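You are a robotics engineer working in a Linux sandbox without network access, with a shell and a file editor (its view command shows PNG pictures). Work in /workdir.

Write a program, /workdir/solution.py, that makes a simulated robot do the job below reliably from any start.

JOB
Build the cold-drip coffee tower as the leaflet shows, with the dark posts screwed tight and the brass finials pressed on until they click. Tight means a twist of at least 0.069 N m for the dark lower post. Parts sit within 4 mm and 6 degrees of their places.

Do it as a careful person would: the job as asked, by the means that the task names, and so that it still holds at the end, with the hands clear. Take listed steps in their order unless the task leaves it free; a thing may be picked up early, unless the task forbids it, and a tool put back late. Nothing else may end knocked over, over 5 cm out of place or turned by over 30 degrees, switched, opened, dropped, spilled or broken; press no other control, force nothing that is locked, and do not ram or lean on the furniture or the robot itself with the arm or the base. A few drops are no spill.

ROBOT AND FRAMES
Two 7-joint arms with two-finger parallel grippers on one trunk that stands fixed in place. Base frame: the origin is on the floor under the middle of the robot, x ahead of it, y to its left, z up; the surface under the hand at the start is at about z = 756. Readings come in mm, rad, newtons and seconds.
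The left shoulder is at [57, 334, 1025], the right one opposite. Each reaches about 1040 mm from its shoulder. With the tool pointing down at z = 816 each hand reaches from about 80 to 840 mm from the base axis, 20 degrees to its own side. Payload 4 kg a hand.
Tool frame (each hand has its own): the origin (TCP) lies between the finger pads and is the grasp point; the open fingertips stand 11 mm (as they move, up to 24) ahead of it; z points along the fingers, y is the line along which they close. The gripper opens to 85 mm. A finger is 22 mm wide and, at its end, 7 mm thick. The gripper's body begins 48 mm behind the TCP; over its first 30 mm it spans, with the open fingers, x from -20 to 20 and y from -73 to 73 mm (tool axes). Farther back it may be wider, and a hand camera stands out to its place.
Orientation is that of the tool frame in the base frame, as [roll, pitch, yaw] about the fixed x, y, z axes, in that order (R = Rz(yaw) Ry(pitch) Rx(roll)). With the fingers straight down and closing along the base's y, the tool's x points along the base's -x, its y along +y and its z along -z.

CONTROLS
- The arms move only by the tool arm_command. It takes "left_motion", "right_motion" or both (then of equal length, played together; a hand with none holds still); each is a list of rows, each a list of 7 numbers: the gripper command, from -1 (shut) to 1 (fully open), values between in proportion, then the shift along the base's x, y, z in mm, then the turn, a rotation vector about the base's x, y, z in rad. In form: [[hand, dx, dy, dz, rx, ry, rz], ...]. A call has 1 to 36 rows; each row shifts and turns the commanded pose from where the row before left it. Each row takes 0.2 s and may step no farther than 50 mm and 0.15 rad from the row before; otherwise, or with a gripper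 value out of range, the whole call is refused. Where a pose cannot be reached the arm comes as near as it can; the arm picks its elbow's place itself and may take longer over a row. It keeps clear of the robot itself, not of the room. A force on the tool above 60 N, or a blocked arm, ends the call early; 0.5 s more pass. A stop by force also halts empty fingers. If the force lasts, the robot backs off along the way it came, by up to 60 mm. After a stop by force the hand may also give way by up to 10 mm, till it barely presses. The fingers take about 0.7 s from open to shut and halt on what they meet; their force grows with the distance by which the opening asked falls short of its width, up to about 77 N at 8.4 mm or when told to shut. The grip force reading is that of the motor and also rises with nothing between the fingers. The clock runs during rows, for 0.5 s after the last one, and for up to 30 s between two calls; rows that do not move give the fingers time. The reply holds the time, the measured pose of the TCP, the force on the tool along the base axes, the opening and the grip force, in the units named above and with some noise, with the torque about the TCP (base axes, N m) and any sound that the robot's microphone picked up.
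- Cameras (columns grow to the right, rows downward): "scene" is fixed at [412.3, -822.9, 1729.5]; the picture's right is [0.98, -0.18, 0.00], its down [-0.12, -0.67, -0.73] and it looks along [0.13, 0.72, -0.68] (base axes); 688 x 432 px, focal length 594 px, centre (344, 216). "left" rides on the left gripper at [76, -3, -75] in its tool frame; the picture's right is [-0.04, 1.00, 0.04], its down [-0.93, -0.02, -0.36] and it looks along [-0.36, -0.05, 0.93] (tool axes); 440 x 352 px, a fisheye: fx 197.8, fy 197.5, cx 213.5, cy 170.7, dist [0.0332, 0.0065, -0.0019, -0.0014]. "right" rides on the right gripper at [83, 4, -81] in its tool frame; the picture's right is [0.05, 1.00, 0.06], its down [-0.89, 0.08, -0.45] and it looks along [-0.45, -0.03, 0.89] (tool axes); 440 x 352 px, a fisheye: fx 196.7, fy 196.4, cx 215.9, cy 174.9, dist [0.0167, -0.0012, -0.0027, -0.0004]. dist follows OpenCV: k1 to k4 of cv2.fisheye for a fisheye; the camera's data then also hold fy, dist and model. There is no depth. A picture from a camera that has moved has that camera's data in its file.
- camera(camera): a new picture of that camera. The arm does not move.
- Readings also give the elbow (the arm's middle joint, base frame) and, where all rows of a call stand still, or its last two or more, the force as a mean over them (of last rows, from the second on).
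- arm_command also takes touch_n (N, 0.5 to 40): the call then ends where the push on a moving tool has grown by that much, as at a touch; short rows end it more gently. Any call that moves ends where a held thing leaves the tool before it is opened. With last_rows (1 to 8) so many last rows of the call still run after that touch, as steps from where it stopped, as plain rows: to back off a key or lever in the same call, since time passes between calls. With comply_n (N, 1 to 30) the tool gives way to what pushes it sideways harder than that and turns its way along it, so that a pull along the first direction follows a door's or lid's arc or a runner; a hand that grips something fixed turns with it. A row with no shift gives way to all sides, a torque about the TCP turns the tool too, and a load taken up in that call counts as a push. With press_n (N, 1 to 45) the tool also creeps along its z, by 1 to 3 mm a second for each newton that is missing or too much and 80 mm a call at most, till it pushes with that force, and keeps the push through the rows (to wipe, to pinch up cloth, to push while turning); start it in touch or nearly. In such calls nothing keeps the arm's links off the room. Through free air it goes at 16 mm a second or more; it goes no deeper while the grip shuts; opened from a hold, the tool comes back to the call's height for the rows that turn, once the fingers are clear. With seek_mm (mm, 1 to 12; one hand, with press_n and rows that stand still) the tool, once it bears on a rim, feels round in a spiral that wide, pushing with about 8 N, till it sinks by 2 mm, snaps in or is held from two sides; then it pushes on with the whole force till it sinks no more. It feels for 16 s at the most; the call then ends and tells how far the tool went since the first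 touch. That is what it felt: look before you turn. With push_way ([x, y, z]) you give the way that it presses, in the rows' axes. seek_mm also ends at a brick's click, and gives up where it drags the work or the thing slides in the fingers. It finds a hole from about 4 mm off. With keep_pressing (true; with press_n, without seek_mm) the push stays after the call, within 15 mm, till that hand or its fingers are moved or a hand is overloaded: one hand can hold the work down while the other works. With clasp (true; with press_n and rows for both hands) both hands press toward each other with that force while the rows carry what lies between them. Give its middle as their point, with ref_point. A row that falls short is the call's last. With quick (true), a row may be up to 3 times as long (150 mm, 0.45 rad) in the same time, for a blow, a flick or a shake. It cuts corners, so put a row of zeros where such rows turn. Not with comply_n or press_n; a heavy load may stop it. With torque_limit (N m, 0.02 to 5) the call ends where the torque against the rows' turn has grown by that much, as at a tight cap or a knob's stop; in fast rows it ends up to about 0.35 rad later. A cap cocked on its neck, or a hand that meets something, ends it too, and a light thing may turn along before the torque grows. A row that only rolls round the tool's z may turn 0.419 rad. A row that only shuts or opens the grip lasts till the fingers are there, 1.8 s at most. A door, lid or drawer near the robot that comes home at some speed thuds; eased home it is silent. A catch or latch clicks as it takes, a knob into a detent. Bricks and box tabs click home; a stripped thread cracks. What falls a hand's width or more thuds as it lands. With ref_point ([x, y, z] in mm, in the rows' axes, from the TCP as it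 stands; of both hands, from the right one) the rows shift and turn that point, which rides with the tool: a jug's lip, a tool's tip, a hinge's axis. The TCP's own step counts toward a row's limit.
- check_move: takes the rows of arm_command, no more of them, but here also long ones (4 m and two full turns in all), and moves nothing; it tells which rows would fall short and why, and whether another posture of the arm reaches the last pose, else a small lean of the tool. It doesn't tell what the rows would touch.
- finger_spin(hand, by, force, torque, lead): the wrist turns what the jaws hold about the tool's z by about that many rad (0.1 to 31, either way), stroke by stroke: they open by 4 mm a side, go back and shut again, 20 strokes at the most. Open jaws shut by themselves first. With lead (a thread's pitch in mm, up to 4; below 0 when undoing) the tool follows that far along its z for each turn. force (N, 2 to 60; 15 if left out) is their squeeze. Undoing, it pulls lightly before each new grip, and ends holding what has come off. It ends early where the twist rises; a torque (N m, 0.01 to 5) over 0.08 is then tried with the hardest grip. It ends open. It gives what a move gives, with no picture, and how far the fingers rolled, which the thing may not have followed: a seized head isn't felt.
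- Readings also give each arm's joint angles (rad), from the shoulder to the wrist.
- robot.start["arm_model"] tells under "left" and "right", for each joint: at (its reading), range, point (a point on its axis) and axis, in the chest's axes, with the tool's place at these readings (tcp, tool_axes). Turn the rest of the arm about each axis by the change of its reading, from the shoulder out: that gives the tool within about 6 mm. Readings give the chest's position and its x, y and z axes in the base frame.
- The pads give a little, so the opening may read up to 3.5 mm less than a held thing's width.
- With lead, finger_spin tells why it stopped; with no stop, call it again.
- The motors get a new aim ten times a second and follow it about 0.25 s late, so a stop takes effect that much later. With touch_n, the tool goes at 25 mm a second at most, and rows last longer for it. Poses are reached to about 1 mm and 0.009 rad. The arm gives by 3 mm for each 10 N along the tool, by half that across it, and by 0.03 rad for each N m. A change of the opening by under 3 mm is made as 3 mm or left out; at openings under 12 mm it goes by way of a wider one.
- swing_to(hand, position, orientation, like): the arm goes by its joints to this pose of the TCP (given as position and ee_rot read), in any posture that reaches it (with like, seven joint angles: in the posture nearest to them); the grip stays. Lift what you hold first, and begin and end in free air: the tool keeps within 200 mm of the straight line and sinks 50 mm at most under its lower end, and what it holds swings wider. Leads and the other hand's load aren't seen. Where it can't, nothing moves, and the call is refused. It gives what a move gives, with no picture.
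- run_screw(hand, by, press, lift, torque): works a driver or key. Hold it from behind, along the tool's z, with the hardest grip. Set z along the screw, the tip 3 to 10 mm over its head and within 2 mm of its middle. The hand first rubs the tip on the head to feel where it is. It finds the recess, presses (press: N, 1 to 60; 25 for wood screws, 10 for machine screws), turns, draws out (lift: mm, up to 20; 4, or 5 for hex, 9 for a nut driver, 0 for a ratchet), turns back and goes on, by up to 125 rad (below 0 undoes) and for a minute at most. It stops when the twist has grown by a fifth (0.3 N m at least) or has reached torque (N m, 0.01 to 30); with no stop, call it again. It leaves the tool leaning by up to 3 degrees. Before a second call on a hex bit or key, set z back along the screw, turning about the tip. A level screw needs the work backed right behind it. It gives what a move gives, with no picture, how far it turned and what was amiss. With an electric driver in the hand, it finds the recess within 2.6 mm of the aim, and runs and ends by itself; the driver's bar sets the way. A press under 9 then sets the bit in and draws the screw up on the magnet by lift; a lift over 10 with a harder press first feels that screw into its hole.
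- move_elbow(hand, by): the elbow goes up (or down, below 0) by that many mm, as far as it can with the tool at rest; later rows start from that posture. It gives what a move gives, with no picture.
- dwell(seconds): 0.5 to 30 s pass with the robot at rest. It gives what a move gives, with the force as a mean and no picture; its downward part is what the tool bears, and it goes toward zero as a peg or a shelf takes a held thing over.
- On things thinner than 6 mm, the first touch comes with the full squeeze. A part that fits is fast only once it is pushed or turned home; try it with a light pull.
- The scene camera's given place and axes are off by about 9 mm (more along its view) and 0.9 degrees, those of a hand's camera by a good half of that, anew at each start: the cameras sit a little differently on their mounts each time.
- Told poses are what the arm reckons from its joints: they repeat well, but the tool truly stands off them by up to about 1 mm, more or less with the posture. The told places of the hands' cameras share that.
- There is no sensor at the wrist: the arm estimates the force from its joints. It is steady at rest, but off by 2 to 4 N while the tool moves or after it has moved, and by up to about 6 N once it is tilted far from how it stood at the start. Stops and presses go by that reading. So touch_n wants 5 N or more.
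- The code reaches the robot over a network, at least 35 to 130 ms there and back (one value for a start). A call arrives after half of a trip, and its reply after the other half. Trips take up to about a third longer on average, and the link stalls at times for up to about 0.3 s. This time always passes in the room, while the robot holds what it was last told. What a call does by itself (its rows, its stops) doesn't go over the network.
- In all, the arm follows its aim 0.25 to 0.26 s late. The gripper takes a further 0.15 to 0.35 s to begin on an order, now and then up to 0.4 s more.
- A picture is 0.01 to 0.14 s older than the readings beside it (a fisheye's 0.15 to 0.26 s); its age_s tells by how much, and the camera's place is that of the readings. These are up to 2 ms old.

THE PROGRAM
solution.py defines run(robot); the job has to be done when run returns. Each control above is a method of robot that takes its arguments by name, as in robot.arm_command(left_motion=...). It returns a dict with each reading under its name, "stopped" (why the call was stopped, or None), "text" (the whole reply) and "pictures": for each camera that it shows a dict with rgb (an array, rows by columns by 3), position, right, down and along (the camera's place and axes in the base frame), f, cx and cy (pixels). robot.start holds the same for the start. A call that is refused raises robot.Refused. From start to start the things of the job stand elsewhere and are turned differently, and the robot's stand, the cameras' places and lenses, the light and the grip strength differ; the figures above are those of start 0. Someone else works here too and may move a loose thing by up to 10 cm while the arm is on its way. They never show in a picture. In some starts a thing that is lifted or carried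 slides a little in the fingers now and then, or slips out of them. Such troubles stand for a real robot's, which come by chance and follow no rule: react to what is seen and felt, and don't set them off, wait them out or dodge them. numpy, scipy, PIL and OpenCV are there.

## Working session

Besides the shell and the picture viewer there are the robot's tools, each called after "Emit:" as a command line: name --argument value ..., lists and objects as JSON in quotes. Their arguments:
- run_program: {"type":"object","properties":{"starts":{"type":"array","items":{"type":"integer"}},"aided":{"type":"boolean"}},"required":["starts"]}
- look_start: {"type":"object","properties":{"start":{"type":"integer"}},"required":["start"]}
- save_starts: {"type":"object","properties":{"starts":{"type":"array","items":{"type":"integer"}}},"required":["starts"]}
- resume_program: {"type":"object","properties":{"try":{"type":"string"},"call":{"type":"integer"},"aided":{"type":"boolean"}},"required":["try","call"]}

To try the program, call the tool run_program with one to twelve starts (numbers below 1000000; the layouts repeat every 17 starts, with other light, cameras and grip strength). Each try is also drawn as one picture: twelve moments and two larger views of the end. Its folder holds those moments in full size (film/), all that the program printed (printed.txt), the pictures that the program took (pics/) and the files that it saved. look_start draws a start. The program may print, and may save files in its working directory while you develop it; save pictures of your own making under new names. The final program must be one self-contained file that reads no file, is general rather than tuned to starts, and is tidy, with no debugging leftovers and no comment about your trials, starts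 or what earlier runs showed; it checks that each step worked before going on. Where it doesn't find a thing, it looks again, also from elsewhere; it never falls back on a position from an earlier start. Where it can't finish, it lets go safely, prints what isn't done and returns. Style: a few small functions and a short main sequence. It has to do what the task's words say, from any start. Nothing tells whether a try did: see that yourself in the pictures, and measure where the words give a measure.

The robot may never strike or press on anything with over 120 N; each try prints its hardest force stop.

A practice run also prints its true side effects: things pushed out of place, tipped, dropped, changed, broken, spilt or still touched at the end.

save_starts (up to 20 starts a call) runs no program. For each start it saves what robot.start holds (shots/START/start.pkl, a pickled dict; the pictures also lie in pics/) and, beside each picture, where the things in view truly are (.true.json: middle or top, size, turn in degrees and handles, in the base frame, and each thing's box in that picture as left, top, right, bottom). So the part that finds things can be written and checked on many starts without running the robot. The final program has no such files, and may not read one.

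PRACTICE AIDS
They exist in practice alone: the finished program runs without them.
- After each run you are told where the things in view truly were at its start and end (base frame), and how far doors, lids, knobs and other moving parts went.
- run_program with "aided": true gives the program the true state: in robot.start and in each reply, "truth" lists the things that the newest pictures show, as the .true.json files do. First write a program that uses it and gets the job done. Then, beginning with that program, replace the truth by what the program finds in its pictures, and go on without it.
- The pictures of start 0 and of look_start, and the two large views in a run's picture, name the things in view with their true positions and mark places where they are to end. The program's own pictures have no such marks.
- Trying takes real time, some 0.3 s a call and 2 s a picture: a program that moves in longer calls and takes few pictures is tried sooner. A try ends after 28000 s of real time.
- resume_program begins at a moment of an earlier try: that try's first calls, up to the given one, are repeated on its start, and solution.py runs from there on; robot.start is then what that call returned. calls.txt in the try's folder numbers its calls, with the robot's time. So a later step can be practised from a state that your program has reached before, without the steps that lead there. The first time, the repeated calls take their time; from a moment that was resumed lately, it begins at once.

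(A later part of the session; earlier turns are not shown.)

```bash
cd /workdir && cat src/e_bench.py src/f_work.py
```

```text
# ---------------------------------------------------------------- the bench

# How many there are of each loose part, and how far from upright it can come to rest.
KIT = {"shelf": (2, 0.5), "globe": (1, 2.1), "carafe": (1, 2.1), "chamber": (1, 2.1), "dark post": (3, 2),
       "lid": (1, np.pi), "funnel": (1, np.pi), "pale post": (3, 2), "filter": (1, 2), "finial": (3, 1.9)}

# Poses of the left hand (x, y, z, yaw and tilt in degrees) for a first look at the table; the right one mirrors them.
OVERVIEW = [(540, 220, 1000, 260, -30), (500, 180, 1000, 180, -15), (620, 120, 1000, 170, 35),
            (560, 140, 1000, 90, 25), (520, 80, 1000, 90, -30), (500, 100, 1000, 20, -35)]
# Likewise for a look at the parts beside the base, in the base's axes.
SIDE_VIEWS = [(-20, 270, 230, 50, -10), (0, 200, 230, 110, 0), (80, 250, 230, 180, 25), (20, 300, 240, 260, 0)]


def clearance(spheres, positions, Rs, obstacles, floor):
    """For each pose, the least gap between spheres in the tool frame and the obstacles or the floor."""
    centres = positions[:, None] + spheres[:, :3] @ Rs.transpose(0, 2, 1)
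    gaps = np.minimum(centres[..., 2] - floor, 100)
    for obstacle in obstacles:
        near = np.linalg.norm(centres - obstacle.middle, axis=-1) < obstacle.bulk + spheres[:, 3] + 30
        gaps[near] = np.minimum(gaps[near], obstacle.distance(centres[near]))
    return (gaps - spheres[:, 3]).min(1)


class Bench:
    """The two arms, and what is known of the things on the table."""

    def __init__(self, robot):
        self.arms = [Arm(robot, side) for side in ("left", "right")]
        self.base = self.table = None
        self.fixed, self.built, self.loose = [], [], []

    @property
    def parts(self):
        return self.built + self.loose

    def missing(self, kind):
        return KIT[kind][0] - sum(part.kind == kind for part in self.parts)

    # Moving about

    def body(self, arm):
        hand = hand_spheres(max(arm.width, arm.grip), arm.lens)
        return np.vstack([hand, np.pad(arm.load.surface(), ((0, 0), (0, 1)))]) if arm.load else hand

    def gaps(self, spheres, positions, Rs, floor=0):
        return clearance(spheres, positions, Rs, self.fixed + self.parts, floor)

    def hover(self, spheres, position, R, obstacles=None):
        """The lowest pose straight above a given one that is clear of the tower and of any part on the board."""
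        positions = position + np.outer(np.arange(0, 400, 5), UP)
        gaps = clearance(spheres, positions, R[None], obstacles or self.fixed + self.parts, self.base.at(143 * UP)[2])
        return positions[np.argmax(np.minimum.accumulate(gaps[::-1])[::-1] > 18)], R

    def route(self, arm, position, R):
        """Poses that lead up, across and down to a pose, round what is in the way; None if there are none."""
        spheres = self.body(arm)
        start, end = self.hover(spheres, *arm.aim), self.hover(spheres, position, R)
        positions, Rs = arm.path(start, end)
        detours = sorted(grid([0, -90, -180], [0], [0, 50, 100, 160]), key=np.linalg.norm)
        for detour, share in itertools.product(detours, (0.5, 0.2, 0.8)):
            via = positions[int(share * len(Rs))] + detour, Rs[int(share * len(Rs))]
            path = [np.concatenate(halves) for halves in zip(arm.path(start, via), arm.path(via, end))]
            if (arm.slack(*path).min() > min(arm.slack(*start), 0) - 0.1
                    and self.gaps(spheres, *path).min() > 14):
                return [start, via, end] if detour.any() else [start, end]
        return None

    def travel(self, arm, position, R):
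        """Takes the hand to the hovering pose above a given one, with the other arm out of the way."""
        for other in self.arms:
            if other is not arm and np.linalg.norm(other.position - other.rest[0]) > 20:
                self.cross(other, *other.rest)
        self.cross(arm, position, R)

    def cross(self, arm, position, R):
        route = self.route(arm, position, R)
        if not route:
            raise Setback("no free way for the arm")
        for pose in route:
            arm.reach(*pose)

    # Looking

    def look(self, arm):
        view = arm.look()
        view.classify(self.base.at(grid(np.arange(-110, 190, 15), np.arange(-350, 400, 15), [0])))
        return view

    def look_from(self, point, direction, distances):
        """A view of a point from a direction, at the first of the distances that an arm can take up."""
        yaws, tilts = grid(np.radians(np.arange(0, 360, 20)), [-0.7, -0.35, 0, 0.35, 0.7]).T
        Rs = attitude(yaws, tilts)
        sight = -direction @ Rs
        Rs = Rs[(abs(sight[:, 0] + 0.1) < 0.4) & (abs(sight[:, 1]) < 0.45)]
        arms = sorted(self.arms, key=lambda arm: np.linalg.norm(arm.position - point))
        for distance, arm in itertools.product(distances, arms):
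            arm.grip = 85
            positions = point + distance * direction - Rs @ arm.lens
            effort = abs(arm.joints(positions, Rs) - arm.angles).sum(1)
            for k in sorted(np.flatnonzero(arm.slack(positions, Rs) > 0.15), key=effort.__getitem__):
                pose, spheres = (positions[k], Rs[k]), self.body(arm)
                down = arm.path(self.hover(spheres, *pose), pose, step=15)
                if (arm.slack(*down).min() > 0.05 and self.gaps(spheres, *down, self.table).min() > 15
                        and self.route(arm, *pose)):
                    self.travel(arm, *pose)
                    arm.reach(*pose)
                    return [self.look(arm)]
        return []

    def look_round(self, point, distances):
        """Views of a point from above and from three sides."""
        directions = [UP, *unit(UP + 0.7 * heading(np.radians([65, 180, 295])))]
        return [view for direction in directions for view in self.look_from(point, direction, distances)]

    def survey(self):
        """Calibrates the cameras and finds the base, the table, the leaflet and the loose parts."""
        views = {arm: [] for arm in self.arms}
        for arm in self.arms:
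            arm.reach((arm.position + arm.rest[0]) / 2 * [1, 1, 0] + 1150 * UP, arm.R)
            arm.swing_to(*arm.rest)
        origin, R = np.zeros(3), np.eye(3)
        for poses in (OVERVIEW, SIDE_VIEWS):
            pairs = []
            for arm in self.arms:
                views[arm] += arm.tour(origin, R, poses)
                arm.camera_error, matched = calibrate(views[arm])
                pairs += matched
            every_view = sum(views.values(), [])
            self.base = find_base(every_view)
            origin, R = self.base.foot, self.base.R
        points = triangulate(pairs)
        u, v, z = ((points - origin) @ R).T
        self.table = origin[2] + np.median(z[(np.hypot(u, v) < 500) & (abs(z + 12) < 7)])
        self.fixed = [Box(origin, R * 1, np.array([-123, -363, -50]) * self.base.scale, np.array([195, 412, 0]) * self.base.scale),
                      leaflet_box(points[(np.hypot(u, v) < 600) & (u > 150) & (abs(z - 185) < 165)])]
        self.built = [self.base, *studs(self.base)]
        self.search(every_view, origin + 40 * X, (340, 500))

    def search(self, views, centre, half):
        """Searches a rectangle of the table for the parts that are missing: first standing, then in any pose."""
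        space = Space(views, [*centre[:2] - half, self.table - 2], [*centre[:2] + half, self.table + 170])
        levels = [self.table, *self.base.at(np.outer([0, 11.3, 21], UP))[:, 2]]
        for kind in KIT:
            self.take_best(self.candidates(space, kind, levels, UP[None]), 0.55)
        for kind, (_, tilt) in KIT.items():
            z = np.arange(1, np.cos(tilt), -1 / 120)
            axes = heading(2.39996 * np.arange(len(z))) * np.sqrt(1 - z * z)[:, None] + np.outer(z, UP)
            tilted = [(part, score - 0.07) for part, score in self.candidates(space, kind, levels, axes)
                      if part.axis[2] > np.cos(tilt) - 0.1]
            self.take_best(tilted + self.candidates(space, kind, levels, UP[None]), 0.36)

    def candidates(self, space, kind, levels, axes):
        count = self.missing(kind) * (5 if len(axes) == 1 else 20)
        guesses = space.guesses(kind, self.base.scale, levels, axes, self.fixed[1:] + self.parts)
        return [refine(guess, space.views, self.parts, SLIDING if len(axes) == 1 else FREE)
                for guess in itertools.islice(guesses, count)]

    def take_best(self, candidates, least):
        for part, score in sorted(candidates, key=lambda candidate: -candidate[1]):
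            if score > least and self.missing(part.kind) and all(
                    other.distance(0.7 * part.surface() + 0.3 * part.middle).min() > -1 for other in self.parts):
                self.loose.append(part)


def find_base(views):
    """The base, with the kit's size and with its x axis pointing away from the robot."""
    for view in views:
        view.classify(grid(np.arange(450, 720, 15), np.arange(-300, 350, 15), [765]))
    space = Space(views, (250, -450, 740), (850, 450, 820))
    guesses = itertools.islice(space.guesses("base", 1.02, [755, 770], UP[None], []), 6)
    base, score = max((refine(guess, views, [], SIZING) for guess in guesses), key=lambda found: found[1], default=(None, 0))
    if score < 0.45:
        raise Setback("the base was not found")
    return replace(base, R=turn(((rotvec(base.R)[2] + np.pi / 3) % (2 * np.pi / 3) - np.pi / 3) * UP))


# ---------------------------------------------------------------- choosing a grasp

# Where the pads may go on a part: height over its foot, distance from its axis, and the width between them.
GRIPS = {
    "dark post": [(97, 0, 16.4)], "pale post": [(97, 0, 16.4)], "finial": [(9.5, 0, 19.4)], "funnel": [(18, 0, 51)],
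    "carafe": [(70, 0, 43.5)], "chamber": [(68, 0, 55)], "globe": [(81, 0, 50)], "lid": [(21, 0, 16.2)],
    "filter": [(85, 0, 12.6)], "shelf": [(4.6, 47.6, 58.5), (4.6, -47.6, 58.5)],
}
# Where on the pads that place may lie, in the tool frame, and what that costs.
SEATS = [((0, 0, 8), 0), ((0, 0, 14), 0.05), ((0, 0, 18), 0.2), ((-4, 0, 19.5), 0.35), ((0, 0, 21.5), 0.9)]
ROLLS = np.radians(np.arange(0, 360, 10))


@dataclass
class Grasp:
    arm: Arm
    width: float
    opening: float
    pick: tuple
    put: tuple
    cost: float


def holds(part, goal):
    """Ways to hold a part: their cost, the width, and the tool's pose in the part's frame for each roll round it."""
    tilts = [0, 12, 24, -12] if part.kind == "shelf" else [0, 15, 30, 45, -15, -30]
    tilts += [] if part.upright or part.kind == "shelf" else [60, 75, 90, -45, -60]
    for (height, offset, width), (seat, cost), tilt in itertools.product(GRIPS[part.kind], SEATS, tilts):
        Rs = attitude(ROLLS, np.radians(tilt))
        if seat[2] < fingertip(width) - 2.5:
            yield (cost + abs(tilt - 3) / 70, width * part.scale,
                   (height * UP + offset * Rs[:, :, 1]) * part.scale - Rs @ seat, Rs)


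def hand_cost(bench, arm, part, others, width, opening, positions, Rs):
    """How cramped the hand and the arm are in poses at or over a part; infinite where they can't be."""
    cost, slack = np.full(len(Rs), np.inf), arm.slack(positions, Rs)
    able = slack > 0.03
    if able.any():
        poses, floor = (positions[able], Rs[able]), part.lowest - (9 if part.kind == "shelf" else 0)
        wide, shut = hand_spheres(opening, arm.lens), hand_spheres(width, arm.lens)
        both = np.vstack([wide, shut[shut[:, 3] < 4]])
        room = np.min([clearance(both, *poses, others, 0), 3 * clearance(both, *poses, [], floor) - 3.5,
                       6 * clearance(wide, *poses, [] if part.kind == "shelf" else [part], 0) - 5], 0)
        cost[able] = np.where(room > 1.5, 3 * np.exp(-room / 3.5), np.inf) + 1.5 * np.exp(-slack[able] / 0.12)
    return cost


def plan_grasp(bench, part, goal, shunned=()):
    """The best way for one hand to pick a part up and to put it down as `goal`; None if there is none."""
    others, options = [other for other in bench.fixed + bench.parts if other is not part], []
    for arm, (cost, width, positions, Rs) in itertools.product(bench.arms, holds(part, goal)):
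        opening = min(width + 13, 85)
        ends = [(place.foot + positions @ place.R.T, place.R @ Rs) for place in (part, goal)]
        pick, put = (hand_cost(bench, arm, place, others, width, opening, *end) for place, end in zip((part, goal), ends))
        pick += sum(1.5 * (ends[0][1][:, :, 1] @ closing) ** 6 for closing in shunned)
        total = cost + pick[:, None] + put
        if part.kind == "shelf":
            total[np.cos(3 * (ROLLS[:, None] - ROLLS)) < 0.99] = np.inf
        for i, j in zip(*np.nonzero((total == total.min(0)) | (total == total.min(1, keepdims=True)))):
            if total[i, j] < np.inf:
                options.append(Grasp(arm, width, opening, (ends[0][0][i], ends[0][1][i]), (ends[1][0][j], ends[1][1][j]), total[i, j]))
    best = None
    for grasp in sorted(options, key=lambda option: option.cost)[:400]:
        if best and best.cost < grasp.cost + 0.15:
            break
        for place, (position, R) in ((part, grasp.pick), (goal, grasp.put)):
            spheres = np.vstack([hand_spheres(85, grasp.arm.lens), np.pad((place.surface() - position) @ R, ((0, 0), (0, 1)))])
            way = grasp.arm.path(bench.hover(spheres, position, R, others), (position, R), step=7)
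            costs = hand_cost(bench, grasp.arm, place, others, grasp.width, grasp.opening, *way)
            grasp.cost += costs.max() - costs[-1] if costs.max() < np.inf else np.inf
        if grasp.cost < (best.cost if best else np.inf):
            best = grasp
    return best
```

```bash
cd /workdir && cat src/g_a_steps.py src/g_steps.py dev/wrap.py dev/build.sh dev/lg.sh dev/common.py
```

```text
# ---------------------------------------------------------------- the job

# The leaflet's steps: the part, its foot's height over the base's, and how far above that it first meets its seat.
STEPS = [("dark post", 21, 13), ("carafe", 21, 6), ("funnel", 88, 11), ("shelf", 128.5, 36), ("chamber", 120, 19),
         ("filter", 124, 77), ("pale post", 138, 26), ("shelf", 247.5, 18), ("finial", 257, 8), ("globe", 242, 16),
         ("lid", 324.5, 8)]


def goals(base):
    for kind, height, depth in STEPS:
        for place in CORNERS if KIT[kind][0] == 3 else np.zeros((1, 3)):
            yield Part(kind, base.at(place + height * UP), base.R, base.scale), depth * base.scale


# ---------------------------------------------------------------- picking and placing

NUDGED = (2, 2, 0.05, 1e-5, 1e-5, 0.02, 1e-6)
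HELD = (3, 0.3, 5, 0.003, 0.1, 0.02, 1e-6)


def pick(bench, part, grasp):
    """Looks at the part from near, grips it and lifts it."""
    arm, (position, R) = grasp.arm, grasp.pick
    others = [other for other in bench.parts if other is not part]
    arm.grip = 85
    bench.travel(arm, position, R)
    views = [bench.look(arm)]
    arm.set_grip(grasp.opening)
    above = (part.highest + 35 - position[2]) * UP
    arm.reach(position + above, R)
    views.append(bench.look(arm))
    (seen,), support = fit([part], views, others, NUDGED, 4)
    log("seen", seen.foot - part.foot, round(support, 2), truth_error(seen))  #DBG
    if support < 0.3:
        raise Setback("it is not where it was")
    position = position + seen.foot - part.foot
    arm.reach(position + above, R)
    if arm.move(position, step=4, touch_n=8)["stopped"]:
        raise Setback("the fingers met something")
    load = seen.moved(-arm.position @ arm.R, arm.R.T)
    arm.set_grip(grasp.width - 7)
    if abs(arm.width - grasp.width + 1) > 3.5:
        raise Setback("the fingers did not close on it")
    bench.loose.remove(part)
    arm.load = load
    see_load(bench, arm)
    arm.move(position + 20 * UP, step=5)


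def see_load(bench, arm):
    """Looks how the load lies in the fingers."""
    view = bench.look(arm)
    held = arm.load.moved(arm.position, arm.R)
    (seen,), support = fit([held], [view], [], HELD, 6, arm.R)
    log("load", (seen.middle - held.middle) @ arm.R, np.degrees(rotvec(seen.R @ held.R.T)) @ arm.R, "foot", seen.foot - held.foot, round(support, 2), truth_error(held), truth_error(seen))  #DBG
    if np.linalg.norm(seen.foot - held.foot) > 3 and support > 0.4:
        arm.load = seen.moved(-arm.position @ arm.R, arm.R.T)
    return view


def aligned(arm, goal, R):
    """The tool's pose, turned as little as may be from R, that brings the load to its goal."""
    R = turn(-swing(R @ arm.load.axis)) @ R
    if goal.kind == "shelf":
        R = turn(((rotvec(goal.R @ (R @ arm.load.R).T)[2] + np.pi / 3) % (2 * np.pi / 3) - np.pi / 3) * UP) @ R
    return goal.foot - R @ arm.load.foot, R


def put(bench, grasp, goal, depth, seat):
    """Lines the load up with its seat, lowers it there and lets go."""
    arm = grasp.arm
    position, R = aligned(arm, goal, grasp.put[1])
    bench.travel(arm, position, R)
    views = [see_load(bench, arm)]
    arm.reach(position + (depth + 6) * UP, R)
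    views.append(see_load(bench, arm))
    others = [other for other in bench.parts if other not in seat] + [arm.load.moved(arm.position, arm.R)]
    seen, support = fit(seat, views[1:], others, NUDGED, 3)
    new = goal.moved(seen[0].foot - seat[0].foot, seen[0].R @ seat[0].R.T, seat[0].foot)
    log("seat", new.foot - goal.foot, np.degrees(rotvec(new.R @ goal.R.T))[2], round(support, 2), truth_error(seen[0]))  #DBG
    goal = new
    position, R = aligned(arm, goal, R)
    arm.reach(position + (depth + 4) * UP, R)
    arm.move(position - 6 * UP, step=1.2, touch_n=7)
    log("gap", arm.position - position, arm.force)  #DBG
    if arm.position[2] - position[2] > {"dark post": 8, "finial": 6}.get(goal.kind, 4):
        arm.stay(3, press_n=10, seek_mm=5, push_way=[0, 0, -1])
        log("sought", arm.position - position, arm.force)  #DBG
    if goal.kind == "finial":
        arm.set_grip(0)
        arm.stay(15, press_n=42, push_way=[0, 0, -1])
        log("pressed", arm.position - position, arm.force)  #DBG
    arm.set_grip(grasp.opening)
    arm.load = None
    arm.move(arm.position + 45 * UP, step=8)
    view = bench.look(arm)
    (seen,), support = fit([goal], [view], bench.parts, NUDGED, 3)
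    log("placed", seen.foot - goal.foot, round(support, 2), truth_error(goal))  #DBG
    bench.built.append(goal)


def screw(bench, post):
    """Spins a post down its stud until it is tight."""
    position, Rs = post.at(104 * UP) + 5 * UP, attitude(ROLLS, 0)
    arm = max(bench.arms, key=lambda arm: arm.slack(position + 70 * UP, Rs).max() - np.linalg.norm(arm.position - position) / 3000)
    R = Rs[abs(arm.joints(position, Rs)[:, 6]).argmin()]
    arm.grip = 32
    bench.travel(arm, position, R)
    arm.reach(position, R)
    for _ in range(4):
        reply = arm.call("finger_spin", by=31, force=20, torque=0.12, lead=1)
        if "torque" in (reply["stopped"] or ""):
            break
    arm.set_grip(32)
    arm.move(arm.position + 70 * UP, step=10)
    bench.look(arm)  #DBG
    log("screwed", truth_error(post))  #DBG


def run(robot):
    bench = Bench(robot)
    bench.survey()
    seats = {"dark post": ["base", "stud"], "carafe": ["base", "dark post"], "funnel": ["carafe"], "chamber": ["shelf"], "filter": ["chamber"],
             "pale post": ["shelf", "dark post"], "finial": ["shelf", "pale post"], "globe": ["shelf"], "lid": ["globe"]}
    for goal, depth in goals(bench.base):
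        options = [(plan_grasp(bench, part, goal), part) for part in bench.loose if part.kind == goal.kind]
        grasp, part = min(options, key=lambda x: x[0].cost if x[0] else 99)
        log("==", goal.kind, grasp.arm.side, round(grasp.cost, 2), "tilt", np.degrees(np.arccos(min(1, -grasp.put[1][2, 2]))))  #DBG
        seat = [p for p in bench.built if p.kind in seats.get(goal.kind, ["dark post", "pale post"]) and p.highest > goal.foot[2] - 10]
        pick(bench, part, grasp)
        put(bench, grasp, goal, depth, seat)
        if goal.kind == "dark post":
            screw(bench, bench.built[-1])
    bench.travel(grasp.arm, *grasp.arm.rest)


# ---- development wrapper
import pickle as _pickle, time as _time, traceback as _tb
np.set_printoptions(suppress=True, precision=1, linewidth=200)
_KIND = {'tower base': 'base', 'pale upper post': 'pale post', 'dark lower post': 'dark post', 'round shelf': 'shelf', 'small glass carafe': 'carafe', 'china funnel': 'funnel',
         'glass brew chamber': 'chamber', 'lift-out filter': 'filter', 'glass water globe': 'globe', 'globe lid': 'lid', 'brass finial': 'finial'}
_S = dict(n=0, truth=[], f=None, pics=[], last=None)


def log(*a):
    print(f"[{_S['n']}]", *[round(float(x), 2) if isinstance(x, (float, np.floating)) else x for x in a], file=_S['f'], flush=True)


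def truth_error(part):
    c = [t for t in _S['truth'] if _KIND.get(t['name']) == part.kind]
    if not c: return 'T?'
    t = min(c, key=lambda t: np.linalg.norm(t['centre'] - part.middle))
    e = t['centre'] - part.middle
    if np.linalg.norm(e) > 30: return 'T?'
    if t['tilt'] < 3: e[2] = t['foot_top_z'][0] - part.foot[2]
    return f"T{e}" + (f"t{t['tilt']}" if t['tilt'] else '')


class _Proxy:
    def __init__(self, robot): self._r = robot

    def __getattr__(self, name):
        f = getattr(self._r, name)
        if name in ('start', 'Refused'): return f

        def call(**kw):
            r = f(**kw); _S['n'] += 1
            if r.get('truth'): _S['truth'] = r['truth']
            if name == 'camera':
                s, q = kw['camera'], _S['last']; p = dict(r['pictures'][s]); p['rgb'] = cv2.imencode('.png', p['rgb'])[1]
                _S['pics'].append(dict(n=_S['n'], picture=p, side=s, truth=_S['truth'], opening=q.get(s + '_width'), position=q.get(s + '_position'), rot=q.get(s + '_ee_rot'), state=_state()))
                return r
            _S['last'] = r
            s = kw.get('hand') or ('left' if 'left_motion' in kw else 'right')
            extra = [l for l in r['text'].split('\n') if l and not l.startswith(('left', 'right', 'chest', 'time', 'truth'))]
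            if name != 'dwell' or extra:
                rows = kw.get(s + '_motion'); opts = {k: v for k, v in kw.items() if k in ('touch_n', 'press_n', 'seek_mm', 'comply_n', 'by')}
                log('   .', name[:6], s[0], f"{len(rows)}r g{(rows[-1][0] + 1) * 42.5:.0f}" if rows else '', opts or '', f"t{r['time']:.0f}", np.array(r[s + '_position']), 'F', np.array(r[s + '_force']), 'w', r[s + '_width'], r[s + '_gripper_force'], 'q3', r[s + '_joint angles'][2], extra or '')
            return r
        return call


def _state():
    b = _S.get('bench')
    return b and dict(error={a.side: a.camera_error for a in b.arms}, load={a.side: a.load and dict(a.load.__dict__) for a in b.arms}, table=b.table, fixed=[dict(f.__dict__) for f in b.fixed],
                      built=[dict(p.__dict__) for p in b.built], loose=[dict(p.__dict__) for p in b.loose])


_run, _init = run, Bench.__init__


def _init2(self, robot): _init(self, robot); _S['bench'] = self


Bench.__init__ = _init2


def run(robot):
    _S['f'] = open('log.txt', 'w'); t0 = _time.process_time()
    try:
        _run(_Proxy(robot))
    except Exception:
        log(_tb.format_exc()); print(_tb.format_exc()[-300:])
    finally:
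        log('cpu', _time.process_time() - t0)
        _pickle.dump(_S['pics'], open('views.pkl', 'wb'))
#!/bin/bash
# build.sh        -> solution.py with logging wrapper; build.sh final -> clean
cd /workdir
if [ "$1" = final ]; then cat src/*.py | grep -v '#DBG' > solution.py; else cat src/*.py dev/wrap.py $1 > solution.py; fi
python -m py_compile solution.py && wc -l solution.py
#!/bin/bash
# lg.sh run [all]: condensed log
if [ -z "$2" ]; then grep -v "^\[[0-9]*\]    \..*[0-9] $" runs/$1/log.txt; else cat runs/$1/log.txt; fi | sed -E "s/stopped in row ([0-9]+) \((left|right) hand\): /stop\1 /; s/the force on the tool changed by as much as was asked; the commanded pose now lies on the row's line, as far along as the tool got/TOUCH/; s/the (left|right) tool went since the first touch/went/; s/arm_co //; s/ +/ /g; s/q3 -?[0-9.]+ //; s/'//g" | cut -c1-250
import sys, glob, pickle, time, json
sys.path.insert(0, '/workdir/dev')
for f in sorted(glob.glob('/workdir/src/*.py')): exec(compile(open(f).read(), f, 'exec'))
np.set_printoptions(suppress=True, precision=2, linewidth=160)
KIND = {'tower base': 'base', 'pale upper post': 'pale post', 'dark lower post': 'dark post', 'round shelf': 'shelf', 'small glass carafe': 'carafe', 'china funnel': 'funnel',
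        'glass brew chamber': 'chamber', 'lift-out filter': 'filter', 'glass water globe': 'globe', 'globe lid': 'lid', 'brass finial': 'finial'}
def mkview(p, err=np.zeros(6)):
    r, s = p['r'], p['side']
    v = View(p, (np.array(r[s + '_position']), Rotation.from_euler('xyz', r[s + '_ee_rot']).as_matrix()), r[s + '_width'], err); v.side = s
    return v
def true_parts(truth):
    s = [t for t in truth if t['name'] == 'tower base'][0]['size'][0] / 170
    return [Part(KIND[t['name']], np.array([*t['centre'][:2], t['foot_top_z'][0]]), turn(UP * np.radians(t['yaw'] + 90)), s) for t in truth if t['tilt'] == 0 and t['name'] in KIND]
def draw(v, parts, k=2, box=None, col=(0, 255, 0)):
    im = cv2.resize(v.picture['rgb'], None, fx=k, fy=k, interpolation=cv2.INTER_CUBIC)
    for p in parts:
        for u in v.project(p.outline(v.eye)[0]):
            x, y = np.round((u + .5) * k - .5).astype(int)
            if 0 <= x < im.shape[1] and 0 <= y < im.shape[0]: im[y, x] = col
    if box is not None:
        c = (v.project(box[0]) * k).astype(int); h = box[1]
        im = np.pad(im, ((2000, 2000), (2000, 2000), (0, 0)))[2000 + c[1] - h:2000 + c[1] + h, 2000 + c[0] - h:2000 + c[0] + h]
    return im[::-1, ::-1].copy()
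def sheet(ims, n, name='/workdir/dev/a.png'):
    ims = list(ims) + [0 * ims[0]] * (-len(ims) % n)
    cv2.imwrite(name, np.vstack([np.hstack(ims[i:i + n]) for i in range(0, len(ims), n)])[:, :, ::-1])
def load9(s):
    D = pickle.load(open(f'/workdir/runs/009_start{s}/pics.pkl', 'rb')); E = pickle.load(open('/workdir/dev/cal9.pkl', 'rb'))
    V = []
    for p in D['pics']:
        v = mkview(p, E[s, p['side']])
        if all(np.linalg.norm(v.eye - w.eye) > 10 for w in V): V.append(v)
    return V, true_parts(D['start']['truth']), D['start']['truth']
S10 = [5, 8, 9, 10, 11, 12, 13, 14, 15, 16]
def load10(s):
    import os
    D = pickle.load(open(f'/workdir/runs/010_start{s}/pics.pkl', 'rb')); V = []
    for p in D['pics']:
        v = View(p['picture'], p['tool'], p['opening'], np.zeros(6)); v.side = p['side']; V.append(v)
    f = f'/workdir/runs/010_start{s}/cal.pkl'
    if not os.path.exists(f):
        E = {}; P = {}
        for side in ('left', 'right'):
            E[side], pairs = calibrate([v for v in V if v.side == side]); P[side] = triangulate(pairs)
        pickle.dump((E, P), open(f, 'wb'))
    E, P = pickle.load(open(f, 'rb'))
    for v in V: v.correct(E[v.side])
    return V, true_parts(D['truth']), D['truth'], P
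```

View /workdir/start0/pics/000_scene.png

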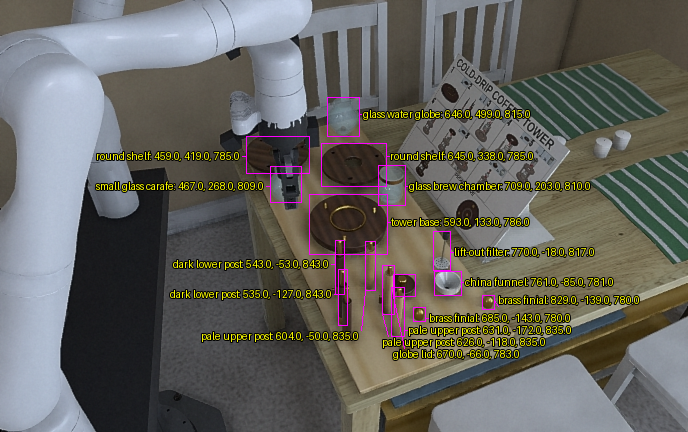

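```bash
cd /workdir && ls runs runs/011_start15 && dev/lg.sh 011_start15 | head -150
```

```text
runs:
002_start9
003_start0
004_start0
005_start0
006_start0
007_start0
008_start0
009_start1
009_start17
009_start2
009_start3
009_start4
009_start5
009_start6
009_start7
009_start8
010_start10
010_start11
010_start12
010_start13
010_start14
010_start15
010_start16
010_start5
010_start8
010_start9
011_start13
011_start15

runs/011_start15:
calls.txt
film
film.png
log.txt
pics
printed.txt
solution.py
views.pkl
[69] == dark post left 0.08 tilt 0.0
[76] seen [-0.5 -0.4 0. ] 0.63 T[-0. -0. 0.2]
[81] load [ 2.8 0.1 -2.3] [ 0.2 0.6 -0.1] foot [ 0.1 -3.5 2.3] 0.35 T[-0. -0. 0.2] T[ 0.1 2.8 -2.2]
[86] load [ 2. 0.3 -2.5] [ 0.2 -0.6 0.1] foot [ 0.1 -1.3 2.5] 0.42 T[ 0.1 -0.2 -0.6] T[ 0.1 1.8 -3.1]
[89] load [ 2.1 0.2 -2.5] [ 0.2 -0.7 0.1] foot [ 0.2 -1.2 2.5] 0.41 T[ 0.1 -0.1 -0.6] T[ 0. 2. -3.2]
[89] seat [-0.6 -0.2 0. ] 0.17 0.58 T[ 0.3 -0.6 0.2]
[91] . l 20r g9 {touch_n: 7} t187 [540.7 204.5 901.8] F [0.3 0. 1.5] w 16.8 42.0 ["stop15 TOUCH"]
[91] gap [ 0.6 -0.3 4.6] [0.3 0. 1.5]
[95] placed [ 0.4 0.2 -0. ] 0.37 T[ 0.8 -0.8 4.1]
[99] . finger l {by: 31} t259 [541. 204.4 898.1] F [ 1.4 -0.5 -0.6] w 25.2 0.1 [fingers rolled: 16.232, strokes: 6]
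[100] . finger l {by: 31} t336 [540.8 204.3 896. ] F [0.5 0.2 1.1] w 25.2 0.1 [fingers rolled: 13.247, strokes: 7, stopped: the twist at the wrist rose to the torque asked for]
[104] screwed T[ 0.8 -0.8 0.1]
[104] == dark post left 0.11 tilt 0.0
[111] seen [-0.3 -0.4 0. ] 0.57 T[-0.5 -0. 0.2]
[116] load [ 0.7 0.1 -0.9] [-0.1 0. 0. ] foot [-0.8 -0.1 0.9] 0.47 T[-0.5 0. 0.1] T[ 0.2 0.3 -0.8]
[121] load [ 2.1 0. -2. ] [-0.2 -0.6 -0.1] foot [-0.7 -1.2 2. ] 0.48 T[ 0. -0.1 -0.1] T[ 0.8 1.9 -2.1]
[124] load [ 1.8 -0. -2. ] [-0.1 -0.7 -0. ] foot [-0.3 -0.8 2. ] 0.45 T[-0.2 0.1 -0.8] T[ 0.4 1.7 -2.8]
[124] seat [ 0.2 -0.5 0. ] -0.82 0.58 T[0.3 0. 0.2]
[126] . l 20r g9 {touch_n: 7} t371 [440.6 245.1 901.6] F [-0.3 1.2 0.9] w 16.8 54.2 ["stop13 TOUCH"]
[126] gap [-0.4 0.7 4.7] [-0.3 1.2 0.9]
[130] placed [0.1 1.3 0. ] 0.36 T[-0.8 0.6 4.1]
[134] . finger l {by: 31} t446 [439.7 246.2 898.3] F [1.3 0.2 0.4] w 24.8 0.1 [fingers rolled: 16.581, strokes: 6]
[135] . finger l {by: 31} t523 [439.7 247.3 895. ] F [0.4 0.1 0.2] w 25.2 0.0 [fingers rolled: 13.247, strokes: 7, stopped: the twist at the wrist rose to the torque asked for]
[139] screwed T[-0.8 2.6 0.1]
[139] == dark post right 0.19 tilt 0.0
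[148] seen [-0.5 -1. -0. ] 0.63 T?
[153] load [ 1.5 0.5 -1.3] [ 0.1 -0.6 0.1] foot [-0.3 -0.8 1.3] 0.51 T? T?
[158] load [ 1.4 0.6 -1.7] [ 0.1 -0.6 0. ] foot [-0.3 -0.8 1.7] 0.49 T? T?
[161] load [ 1.9 0.6 -1.9] [ 0.1 -0.9 0.1] foot [-0.1 -0.8 1.9] 0.48 T? T?
[161] seat [-2.4 1.5 -0. ] 0.03 0.59 T[ 0.2 -0.5 0.2]
[163] . r 20r g9 {touch_n: 7} t562 [453.2 138.6 901.9] F [-0.2 -0.5 2.2] w 16.8 54.3 ["stop15 TOUCH"]
[163] gap [-0.7 -0.7 4.4] [-0.2 -0.5 2.2]
[167] placed [-1.6 0.2 -0. ] 0.39 T?
[172] . finger l {by: 31} t643 [453.3 139.2 897.6] F [0.7 0.6 0.6] w 25.2 0.1 [fingers rolled: 16.232, strokes: 6]
[173] . finger l {by: 31} t720 [454.2 139. 895.6] F [ 0.5 0.3 -0.3] w 25.2 0.0 [fingers rolled: 13.265, strokes: 7, stopped: the twist at the wrist rose to the torque asked for]
[177] screwed T?
[177] == carafe left 0.39 tilt 15.0
[185] seen [ 0.8 -0.4 0. ] 0.55 T[-1. -0.3 0.1]
[190] load [0.1 0. 2.1] [ 0. -0.7 -0.4] foot [-0.9 0. -2. ] 0.51 T[-2.2 -0. -3.4] T[-1.7 0. -1.3]
[196] load [ 0.3 -0.2 1.5] [ 0. -1. -0.1] foot [-0.8 0.1 -1.5] 0.44 T[-2.3 -0.7 -3.8]t1 T[-2.2 -0.9 -2.2]t1
[199] load [ 0.3 -0.1 1.3] [ 0. -0.9 -0.5] foot [-0.6 0.1 -1.4] 0.36 T[-2.1 -0.5 -4.6]t1 T[-2.1 -0.6 -3.2]t1
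[199] seat [0.4 1. 0. ] -0.67 0.29 T[-0.7 -0. 0.2]
[201] . l 14r g37 {touch_n: 7} t752 [481.8 197.6 873.1] F [-0.3 -0.3 -1.1] w 44.5 65.3 ["stop10 TOUCH"]
[201] gap [0. 0.3 3.4] [-0.3 -0.3 -1.1]
[205] placed [-1.1 0.7 0. ] 0.41 T[-1.7 -0. -0.9]
[205] == funnel right 0.92 tilt 0.0
[214] seen [ 0.1 -0.7 -0. ] 0.67 T[-1.2 0.2 0.2]
[219] load [-0.4 0.2 0.9] [ 0. 0.1 -0. ] foot [-0.4 0.1 -0.9] 0.6 T[-0.4 0.1 -0.1] T[ 0. -0.1 0.8]
[224] load [-2.1 -0. 4.9] [ 0. 1.4 -0. ] foot [-0.7 -1.7 -4.9] 0.5 T[-0.3 -1.6 -0.8] T[0.6 0.4 4.1]
[227] load [-0.8 0.1 0.5] [ 0. -0.8 -0. ] foot [-0.3 -1. -0.5] 0.48 T[1.1 0. 4.1] T[1.3 0.9 4.6]
[227] seat [-1.1 1.4 0. ] -0.0 0.49 T[-0.6 -1.4 -0.9]
[229] gap [-0.1 -0. -4.6] [ 0. -0.8 2.6]
[233] placed [ 1.2 2.4 -0. ] 0.6 T[ 0.8 0.6 -0.9]
[233] == shelf left 0.32 tilt 0.0
[242] seen [0.2 0.4 0. ] 0.52 T[-1. -0.2 -0.2]
[247] load [ 1.4 0. -1.2] [ 0.1 -0.2 0.5] foot [0.3 1.3 1.2] 0.5 T[-1.2 -0.1 -0.3] T[-1.5 -1.4 -1.4]
[253] load [ 1. -0.5 -1.1] [0.2 0.1 0.2] foot [-0.2 1.1 1.1] 0.52 T[-1.2 -0.3 -0.5] T[-1. -1.4 -1.6]
[256] load [ 0.8 -0.4 -1.4] [0.2 0. 0.4] foot [-0.2 0.9 1.4] 0.53 T[-1.3 -0.4 0.1] T[-1.1 -1.2 -1.2]
[256] seat [ 0. 0. -0.] -0.0 0.0 T[ 0.8 -1.8 0.1]
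[258] . l 36r g52 {touch_n: 7} t828 [525.7 185.5 952.2] F [0.5 1.2 1. ] w 58.8 52.1 ["stop10 TOUCH"]
[258] gap [-0.3 -0.9 34.8] [0.5 1.2 1. ]
[259] . l 3r g52 {press_n: 10, seek_mm: 5} t834 [526.3 186.5 915.8] F [-1.1 0.5 0.7] w 58.8 51.8 [went: [0.8, 0.6, -36.1], stop3 it sank and bears again, or is held from two sides; the commanded pose is now the measured one]
[259] sought [ 0.3 0.1 -1.6] [-1.1 0.5 0.7]
[263] placed [1. 0.5 0. ] 0.28 T[-0.3 2. -1.5]
[263] == chamber left 0.06 tilt 0.0
[270] seen [ 0.2 -0.3 0. ] 0.56 T[-0.7 0. 0.1]
[275] load [ 1. 0.6 -1.8] [ 0.1 0.5 -0. ] foot [ 1.1 -1. 1.8] 0.55 T[-0.5 -1. 0.1] T[-1.3 -0.1 -1.7]
[280] load [ 1.5 0.5 -2.3] [ 0.1 0.8 -0. ] foot [ 2.1 -0.2 2.3] 0.6 T[-0.1 -0.7 0. ] T[-1.6 -0.4 -2.3]
[283] load [-0.2 0.1 0.1] [ 0.1 0.1 -0. ] foot [-0.1 -0.1 -0.1] 0.6 T[-1.7 -0.5 -2.2] T[-1.6 -0.3 -2. ]
[283] seat [ 1.1 1.9 -0. ] -1.67 0.5 T[-1.3 0.1 -1.4]
[285] . l 25r g48 {touch_n: 7} t866 [479.9 197.9 966.5] F [0.8 1.1 1.3] w 54.9 51.6 ["stop23 TOUCH"]
[285] gap [0.7 0.1 1.9] [0.8 1.1 1.3]
[289] placed [-0.8 -0.5 0. ] 0.46 T[-1.3 -0.9 -0.9]
[289] == filter left 1.55 tilt 0.0
[297] seen [ 0.4 -0.5 0. ] 0.65 T[-1.3 -0. 0.2]
[302] load [ 0.7 0. -1.7] [ 0. -0. -0.] foot [0.7 0.1 1.7] 0.53 T[-1.4 -0. -0.1] T[-2.1 -0.2 -1.9]
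[308] load [-0.4 0.1 -0.7] [-0. -0.2 -0. ] foot [ 0.1 -0.6 0.7] 0.53 T[ 0.2 -1.4 -0.6] T[ 0.1 -0.9 -1.4]
[311] load [ 0.3 -0. -1. ] [-0. -0.5 -0. ] foot [-0. -0.1 1. ] 0.56 T[-0.2 -1.3 -0.2] T[-0.1 -1.6 -1.3]
[311] seat [-0.7 0.8 -0. ] -0.0 0.41 T[-0.6 -1.6 -0.9]
[314] . l 36r g6 {touch_n: 7} t908 [478.9 201.4 999.1] F [0.4 0.3 0.6] w 13.3 55.6 ["stop36 TOUCH"]
[314] gap [ 0.1 0.5 -0.4] [0.4 0.3 0.6]
[318] placed [0.4 0.6 0. ] 0.48 T[ 0.4 -0.8 -1. ]
[318] == pale post left 0.08 tilt 0.0
[326] seen [-0.1 0.1 0. ] 0.57 T[-0.2 -1.2 0.1]
[331] load [ 0.7 -0.1 -1.8] [-0.1 0.2 -0. ] foot [-0.5 -0.8 1.8] 0.38 T[-0.3 -0.3 -0.1] T[-0. 0.3 -1.8]
[336] load [ 2. 0.6 -2.8] [-0. -0.4 -0. ] foot [ 1.6 -0.3 2.8] 0.52 T[ 0.3 -1.2 -0.1] T[-1.8 -0.9 -2.9]
[339] load [-0. 0.1 0.3] [0. 0. 0.] foot [ 0.1 -0.1 -0.3] 0.56 T[-2.3 -0.4 -3.7] T[-2.3 -0.3 -3.4]
[339] seat [ 1.6 0.4 -0. ] -1.68 0.37 T[-0.9 -2.2 0.1]
[341] . l 30r g9 {touch_n: 7} t949 [ 540.7 204.4 1012. ] F [ 0.6 -1.5 1.9] w 16.8 43.6 ["stop29 TOUCH"]
[341] gap [ 0.9 -0.8 1.2] [ 0.6 -1.5 1.9]
[345] placed [-0.5 -2. 0. ] 0.53 T[-1.5 -2.4 -2. ]
[345] == pale post left 0.08 tilt 0.0
[353] seen [-0.8 -0.6 0. ] 0.52 T[-0.2 0. 0.2]
[358] load [ 1.5 -0.4 -2. ] [-0. 0. 0.] foot [ 1.5 -0.4 2. ] 0.44 T[-0.1 0.1 0.2] T[-1.5 0.5 -1.8]
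[364] load [ 1.1 0.2 -1.4] [ 0. 0.1 -0. ] foot [ 0.6 -1. 1.4] 0.45 T[ 0.2 -0.8 0.1] T[-0.2 0.2 -1.4]
[367] load [ 1.1 -0.2 -1.9] [ 0.1 0.2 -0. ] foot [ 1.1 -0.9 1.9] 0.46 T[ 0.3 -0.5 0.1] T[-0.5 0.3 -1.9]
[367] seat [ 1.5 2.6 -0. ] -1.58 0.52 T[ 0.4 -1.6 0.2]
[369] . l 30r g9 {touch_n: 7} t988 [ 442.4 248. 1013.1] F [0.8 2.1 2.3] w 16.8 54.8 ["stop30 TOUCH"]
[369] gap [ 0. 0.4 -1.8] [0.8 2.1 2.3]
[373] placed [1. 0.7 0. ] 0.52 T[ 0.9 1.6 -2. ]
[373] == pale post left 0.15 tilt 0.0
[380] seen [ 0.2 -0.1 0. ] 0.54 T[-0.4 -0.5 0.2]
[385] load [ 1.2 0.2 -2.1] [ 0.2 -0.2 0.1] foot [-0.8 -0.5 2.1] 0.5 T[-0.4 -0.5 0.2] T[ 0.7 -0.1 -1.9]
[390] load [ 1.6 0. -2.4] [ 0.2 -0. 0. ] foot [-0.7 -1.5 2.4] 0.52 T[ 0.3 -1.2 0.3] T[ 1.1 0.2 -2.1]
[393] load [ 2.3 -0.2 -2.6] [ 0.2 -0.3 0.1] foot [-0.7 -1.9 2.6] 0.53 T[-0.5 -1.3 -0.1] T[ 0.6 0.8 -2.7]
[393] seat [-1.2 0.9 -0. ] -0.47 0.47 T[ 1.4 -2. 0.1]
[395] . l 30r g9 {touch_n: 7} t1020 [ 456.3 141.3 1040.2] F [0.6 1.5 0.9] w 16.8 55.2 ["stop5 TOUCH"]
[395] gap [-0.1 -0. 29.3] [0.6 1.5 0.9]
[396] . l 3r g9 {press_n: 10, seek_mm: 5} t1030 [ 452.2 140.2 1011.4] F [1.9 0.9 1.3] w 16.4 54.1 [went: [-4.1, -0.9, -28.8], stop3 it sank and bears again, or is held from two sides; the commanded pose is now the measured one]
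[396] sought [-4.2 -1.1 0.5] [1.9 0.9 1.3]
[400] placed [-0.2 0.2 0. ] 0.11 T[-2. 2. -2.]
[400] == shelf left 0.42 tilt 0.0
[408] seen [-0.1 0.5 0. ] 0.53 T[ 0.3 -0.4 -0.2]
[413] load [ 0.7 0.2 -0.6] [0. 0.1 0.9] foot [-0.1 0.7 0.6] 0.49 T[-0.9 -0.4 -0.7] T[-0.7 -1.2 -1.2]
[419] load [ 0.9 0.1 -0.6] [ 0.1 -0.2 0.1] foot [-0.4 -0.8 0.6] 0.53 T[ 0.5 -0.8 -0.8] T[ 0.9 -0. -1.4]
[422] load [ 1.3 -0.2 -0.6] [ 0.1 -0.2 0.1] foot [-0.2 -1.3 0.6] 0.52 T[ 0.4 -1.2 -0.9] T[ 0.7 0.1 -1.5]
[422] seat [-1.1 -1.1 -0. ] 0.09 0.18 T[-0.4 -1.3 -2. ]
[424] . l 24r g52 {touch_n: 7} t1068 [ 433.7 211.6 1054.1] F [-0.6 0.8 0. ] w 58.8 52.0 ["stop9 TOUCH"]
[424] gap [ 0.3 -0.2 17.3] [-0.6 0.8 0. ]
[425] . l 3r g52 {press_n: 10, seek_mm: 5} t1080 [ 433.6 215.7 1047.1] F [0.4 0.8 0.3] w 59.1 52.1 [went: [-0.3, 4.3, -7.0], stop3 it sank and bears again, or is held from two sides; the commanded pose is now the measured one]
[425] sought [ 0.2 3.9 10.3] [0.4 0.8 0.3]
[429] placed [ 0.4 1.6 -0. ] 0.38 T[ 0.9 2.1 -2.6]
[429] == finial left 2.03 tilt 0.0
[436] seen [-0.5 -0.9 0. ] 0.64 T[-0.5 0.1 0.2]
[441] load [ 1.1 0.3 -1.9] [-0. 0.6 0. ] foot [-0.5 -1.2 1.9] 0.4 T[-1.3 0.1 0.2] T[-0.8 1.2 -1.7]
[447] load [ 2.1 0.2 -3.2] [-0. 3.1 0. ] foot [2.7 0.6 3.2] 0.35 T[-0. -0.9 -0.1]t1 T[-2.1 -1.3 -3.4]t1
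[450] load [ 2.6 0.2 -3.5] [-0. 3.1 0. ] foot [3.1 0.8 3.6] 0.4 T[ 0.1 -1. -1. ]t1 T[-2.5 -1.6 -4.6]t1
[450] seat [ 0.3 -1.5 -0. ] -2.01 0.38 T[-1.8 -0.8 -2. ]
[452] . l 15r g12 {touch_n: 7} t1115 [ 541.5 202.6 1057.9] F [0.8 0.5 1.6] w 19.6 52.6 ["stop15 TOUCH"]
[452] gap [ 0.8 -0.4 -0.9] [0.8 0.5 1.6]
[454] . l 15r g0 {press_n: 42} t1119 [ 542.4 203. 1050.3] F [-3.2 3.2 41.4] w 19.6 52.3 [heard: snap]
[454] pressed [ 1.7 0. -8.5] [-3.2 3.2 41.4]
[458] placed [ 1.5 -0.2 -0. ] 0.44 T[-0.2 -0.5 -2.1]
[458] == finial left 2.06 tilt 0.0
[466] seen [ 0.2 -1. 0. ] 0.63 T[-0.9 -0.5 0.2]
[471] load [ 2. 0.1 -3.2] [ 0. 1.6 -0. ] foot [ 2.3 -0.5 3.2] 0.43 T[-0.8 -0.6 0.2] T[-2.7 -0.2 -3. ]
[477] load [-0. 0.2 -0.1] [ 0. -1.4 -0. ] foot [0. 0.4 0.1] 0.34 T[ 1.1 1.8 -3.6]t2 T[ 1.2 1.7 -3.7]t2
[480] load [-0.1 0.1 0.1] [ 0. -2.3 0. ] foot [ 0.2 0.6 -0.1] 0.4 T[ 1.1 2.1 -3.3]t2 T[ 1.1 1.9 -3.2]t2
[480] seat [-1.8 0.9 -0. ] 0.85 0.3 T[-0.3 -4.8 -2. ]
[482] . l 16r g12 {touch_n: 7} t1155 [ 439.8 247. 1058. ] F [2.2 1.4 2.1] w 19.6 52.4 ["stop13 TOUCH"]
[482] gap [ 0.2 -0.1 2.3] [2.2 1.4 2.1]
[484] . l 15r g0 {press_n: 42} t1159 [ 442.1 247. 1050.5] F [-0.8 3.6 39.9] w 19.6 52.2 [heard: snap]
[484] pressed [ 2.5 -0.1 -5.2] [-0.8 3.6 39.9]
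[488] placed [ 0.1 -0.1 0. ] 0.22 T[ 4.2 2.3 -2.1]
[488] == finial left 2.85 tilt 15.0
[496] seen [-0.4 -0.4 0. ] 0.66 T?
[501] load [ 0.3 -0.2 -0. ] [0. 2.2 0. ] foot [ 0.7 -0.1 0.1] 0.37 T? T?
[507] load [ 0.6 -0.2 -0.2] [-0. 4.1 0. ] foot [ 0.2 -1.3 0.4] 0.38 T? T?
[510] load [ 0.7 -0.2 -0.8] [0. 3.9 0.1] foot [ 0.2 -1.2 0.9] 0.43 T? T?
[510] seat [-1.9 2.3 -0. ] -1.19 0.5 T[-1. -2.9 -2. ]
```

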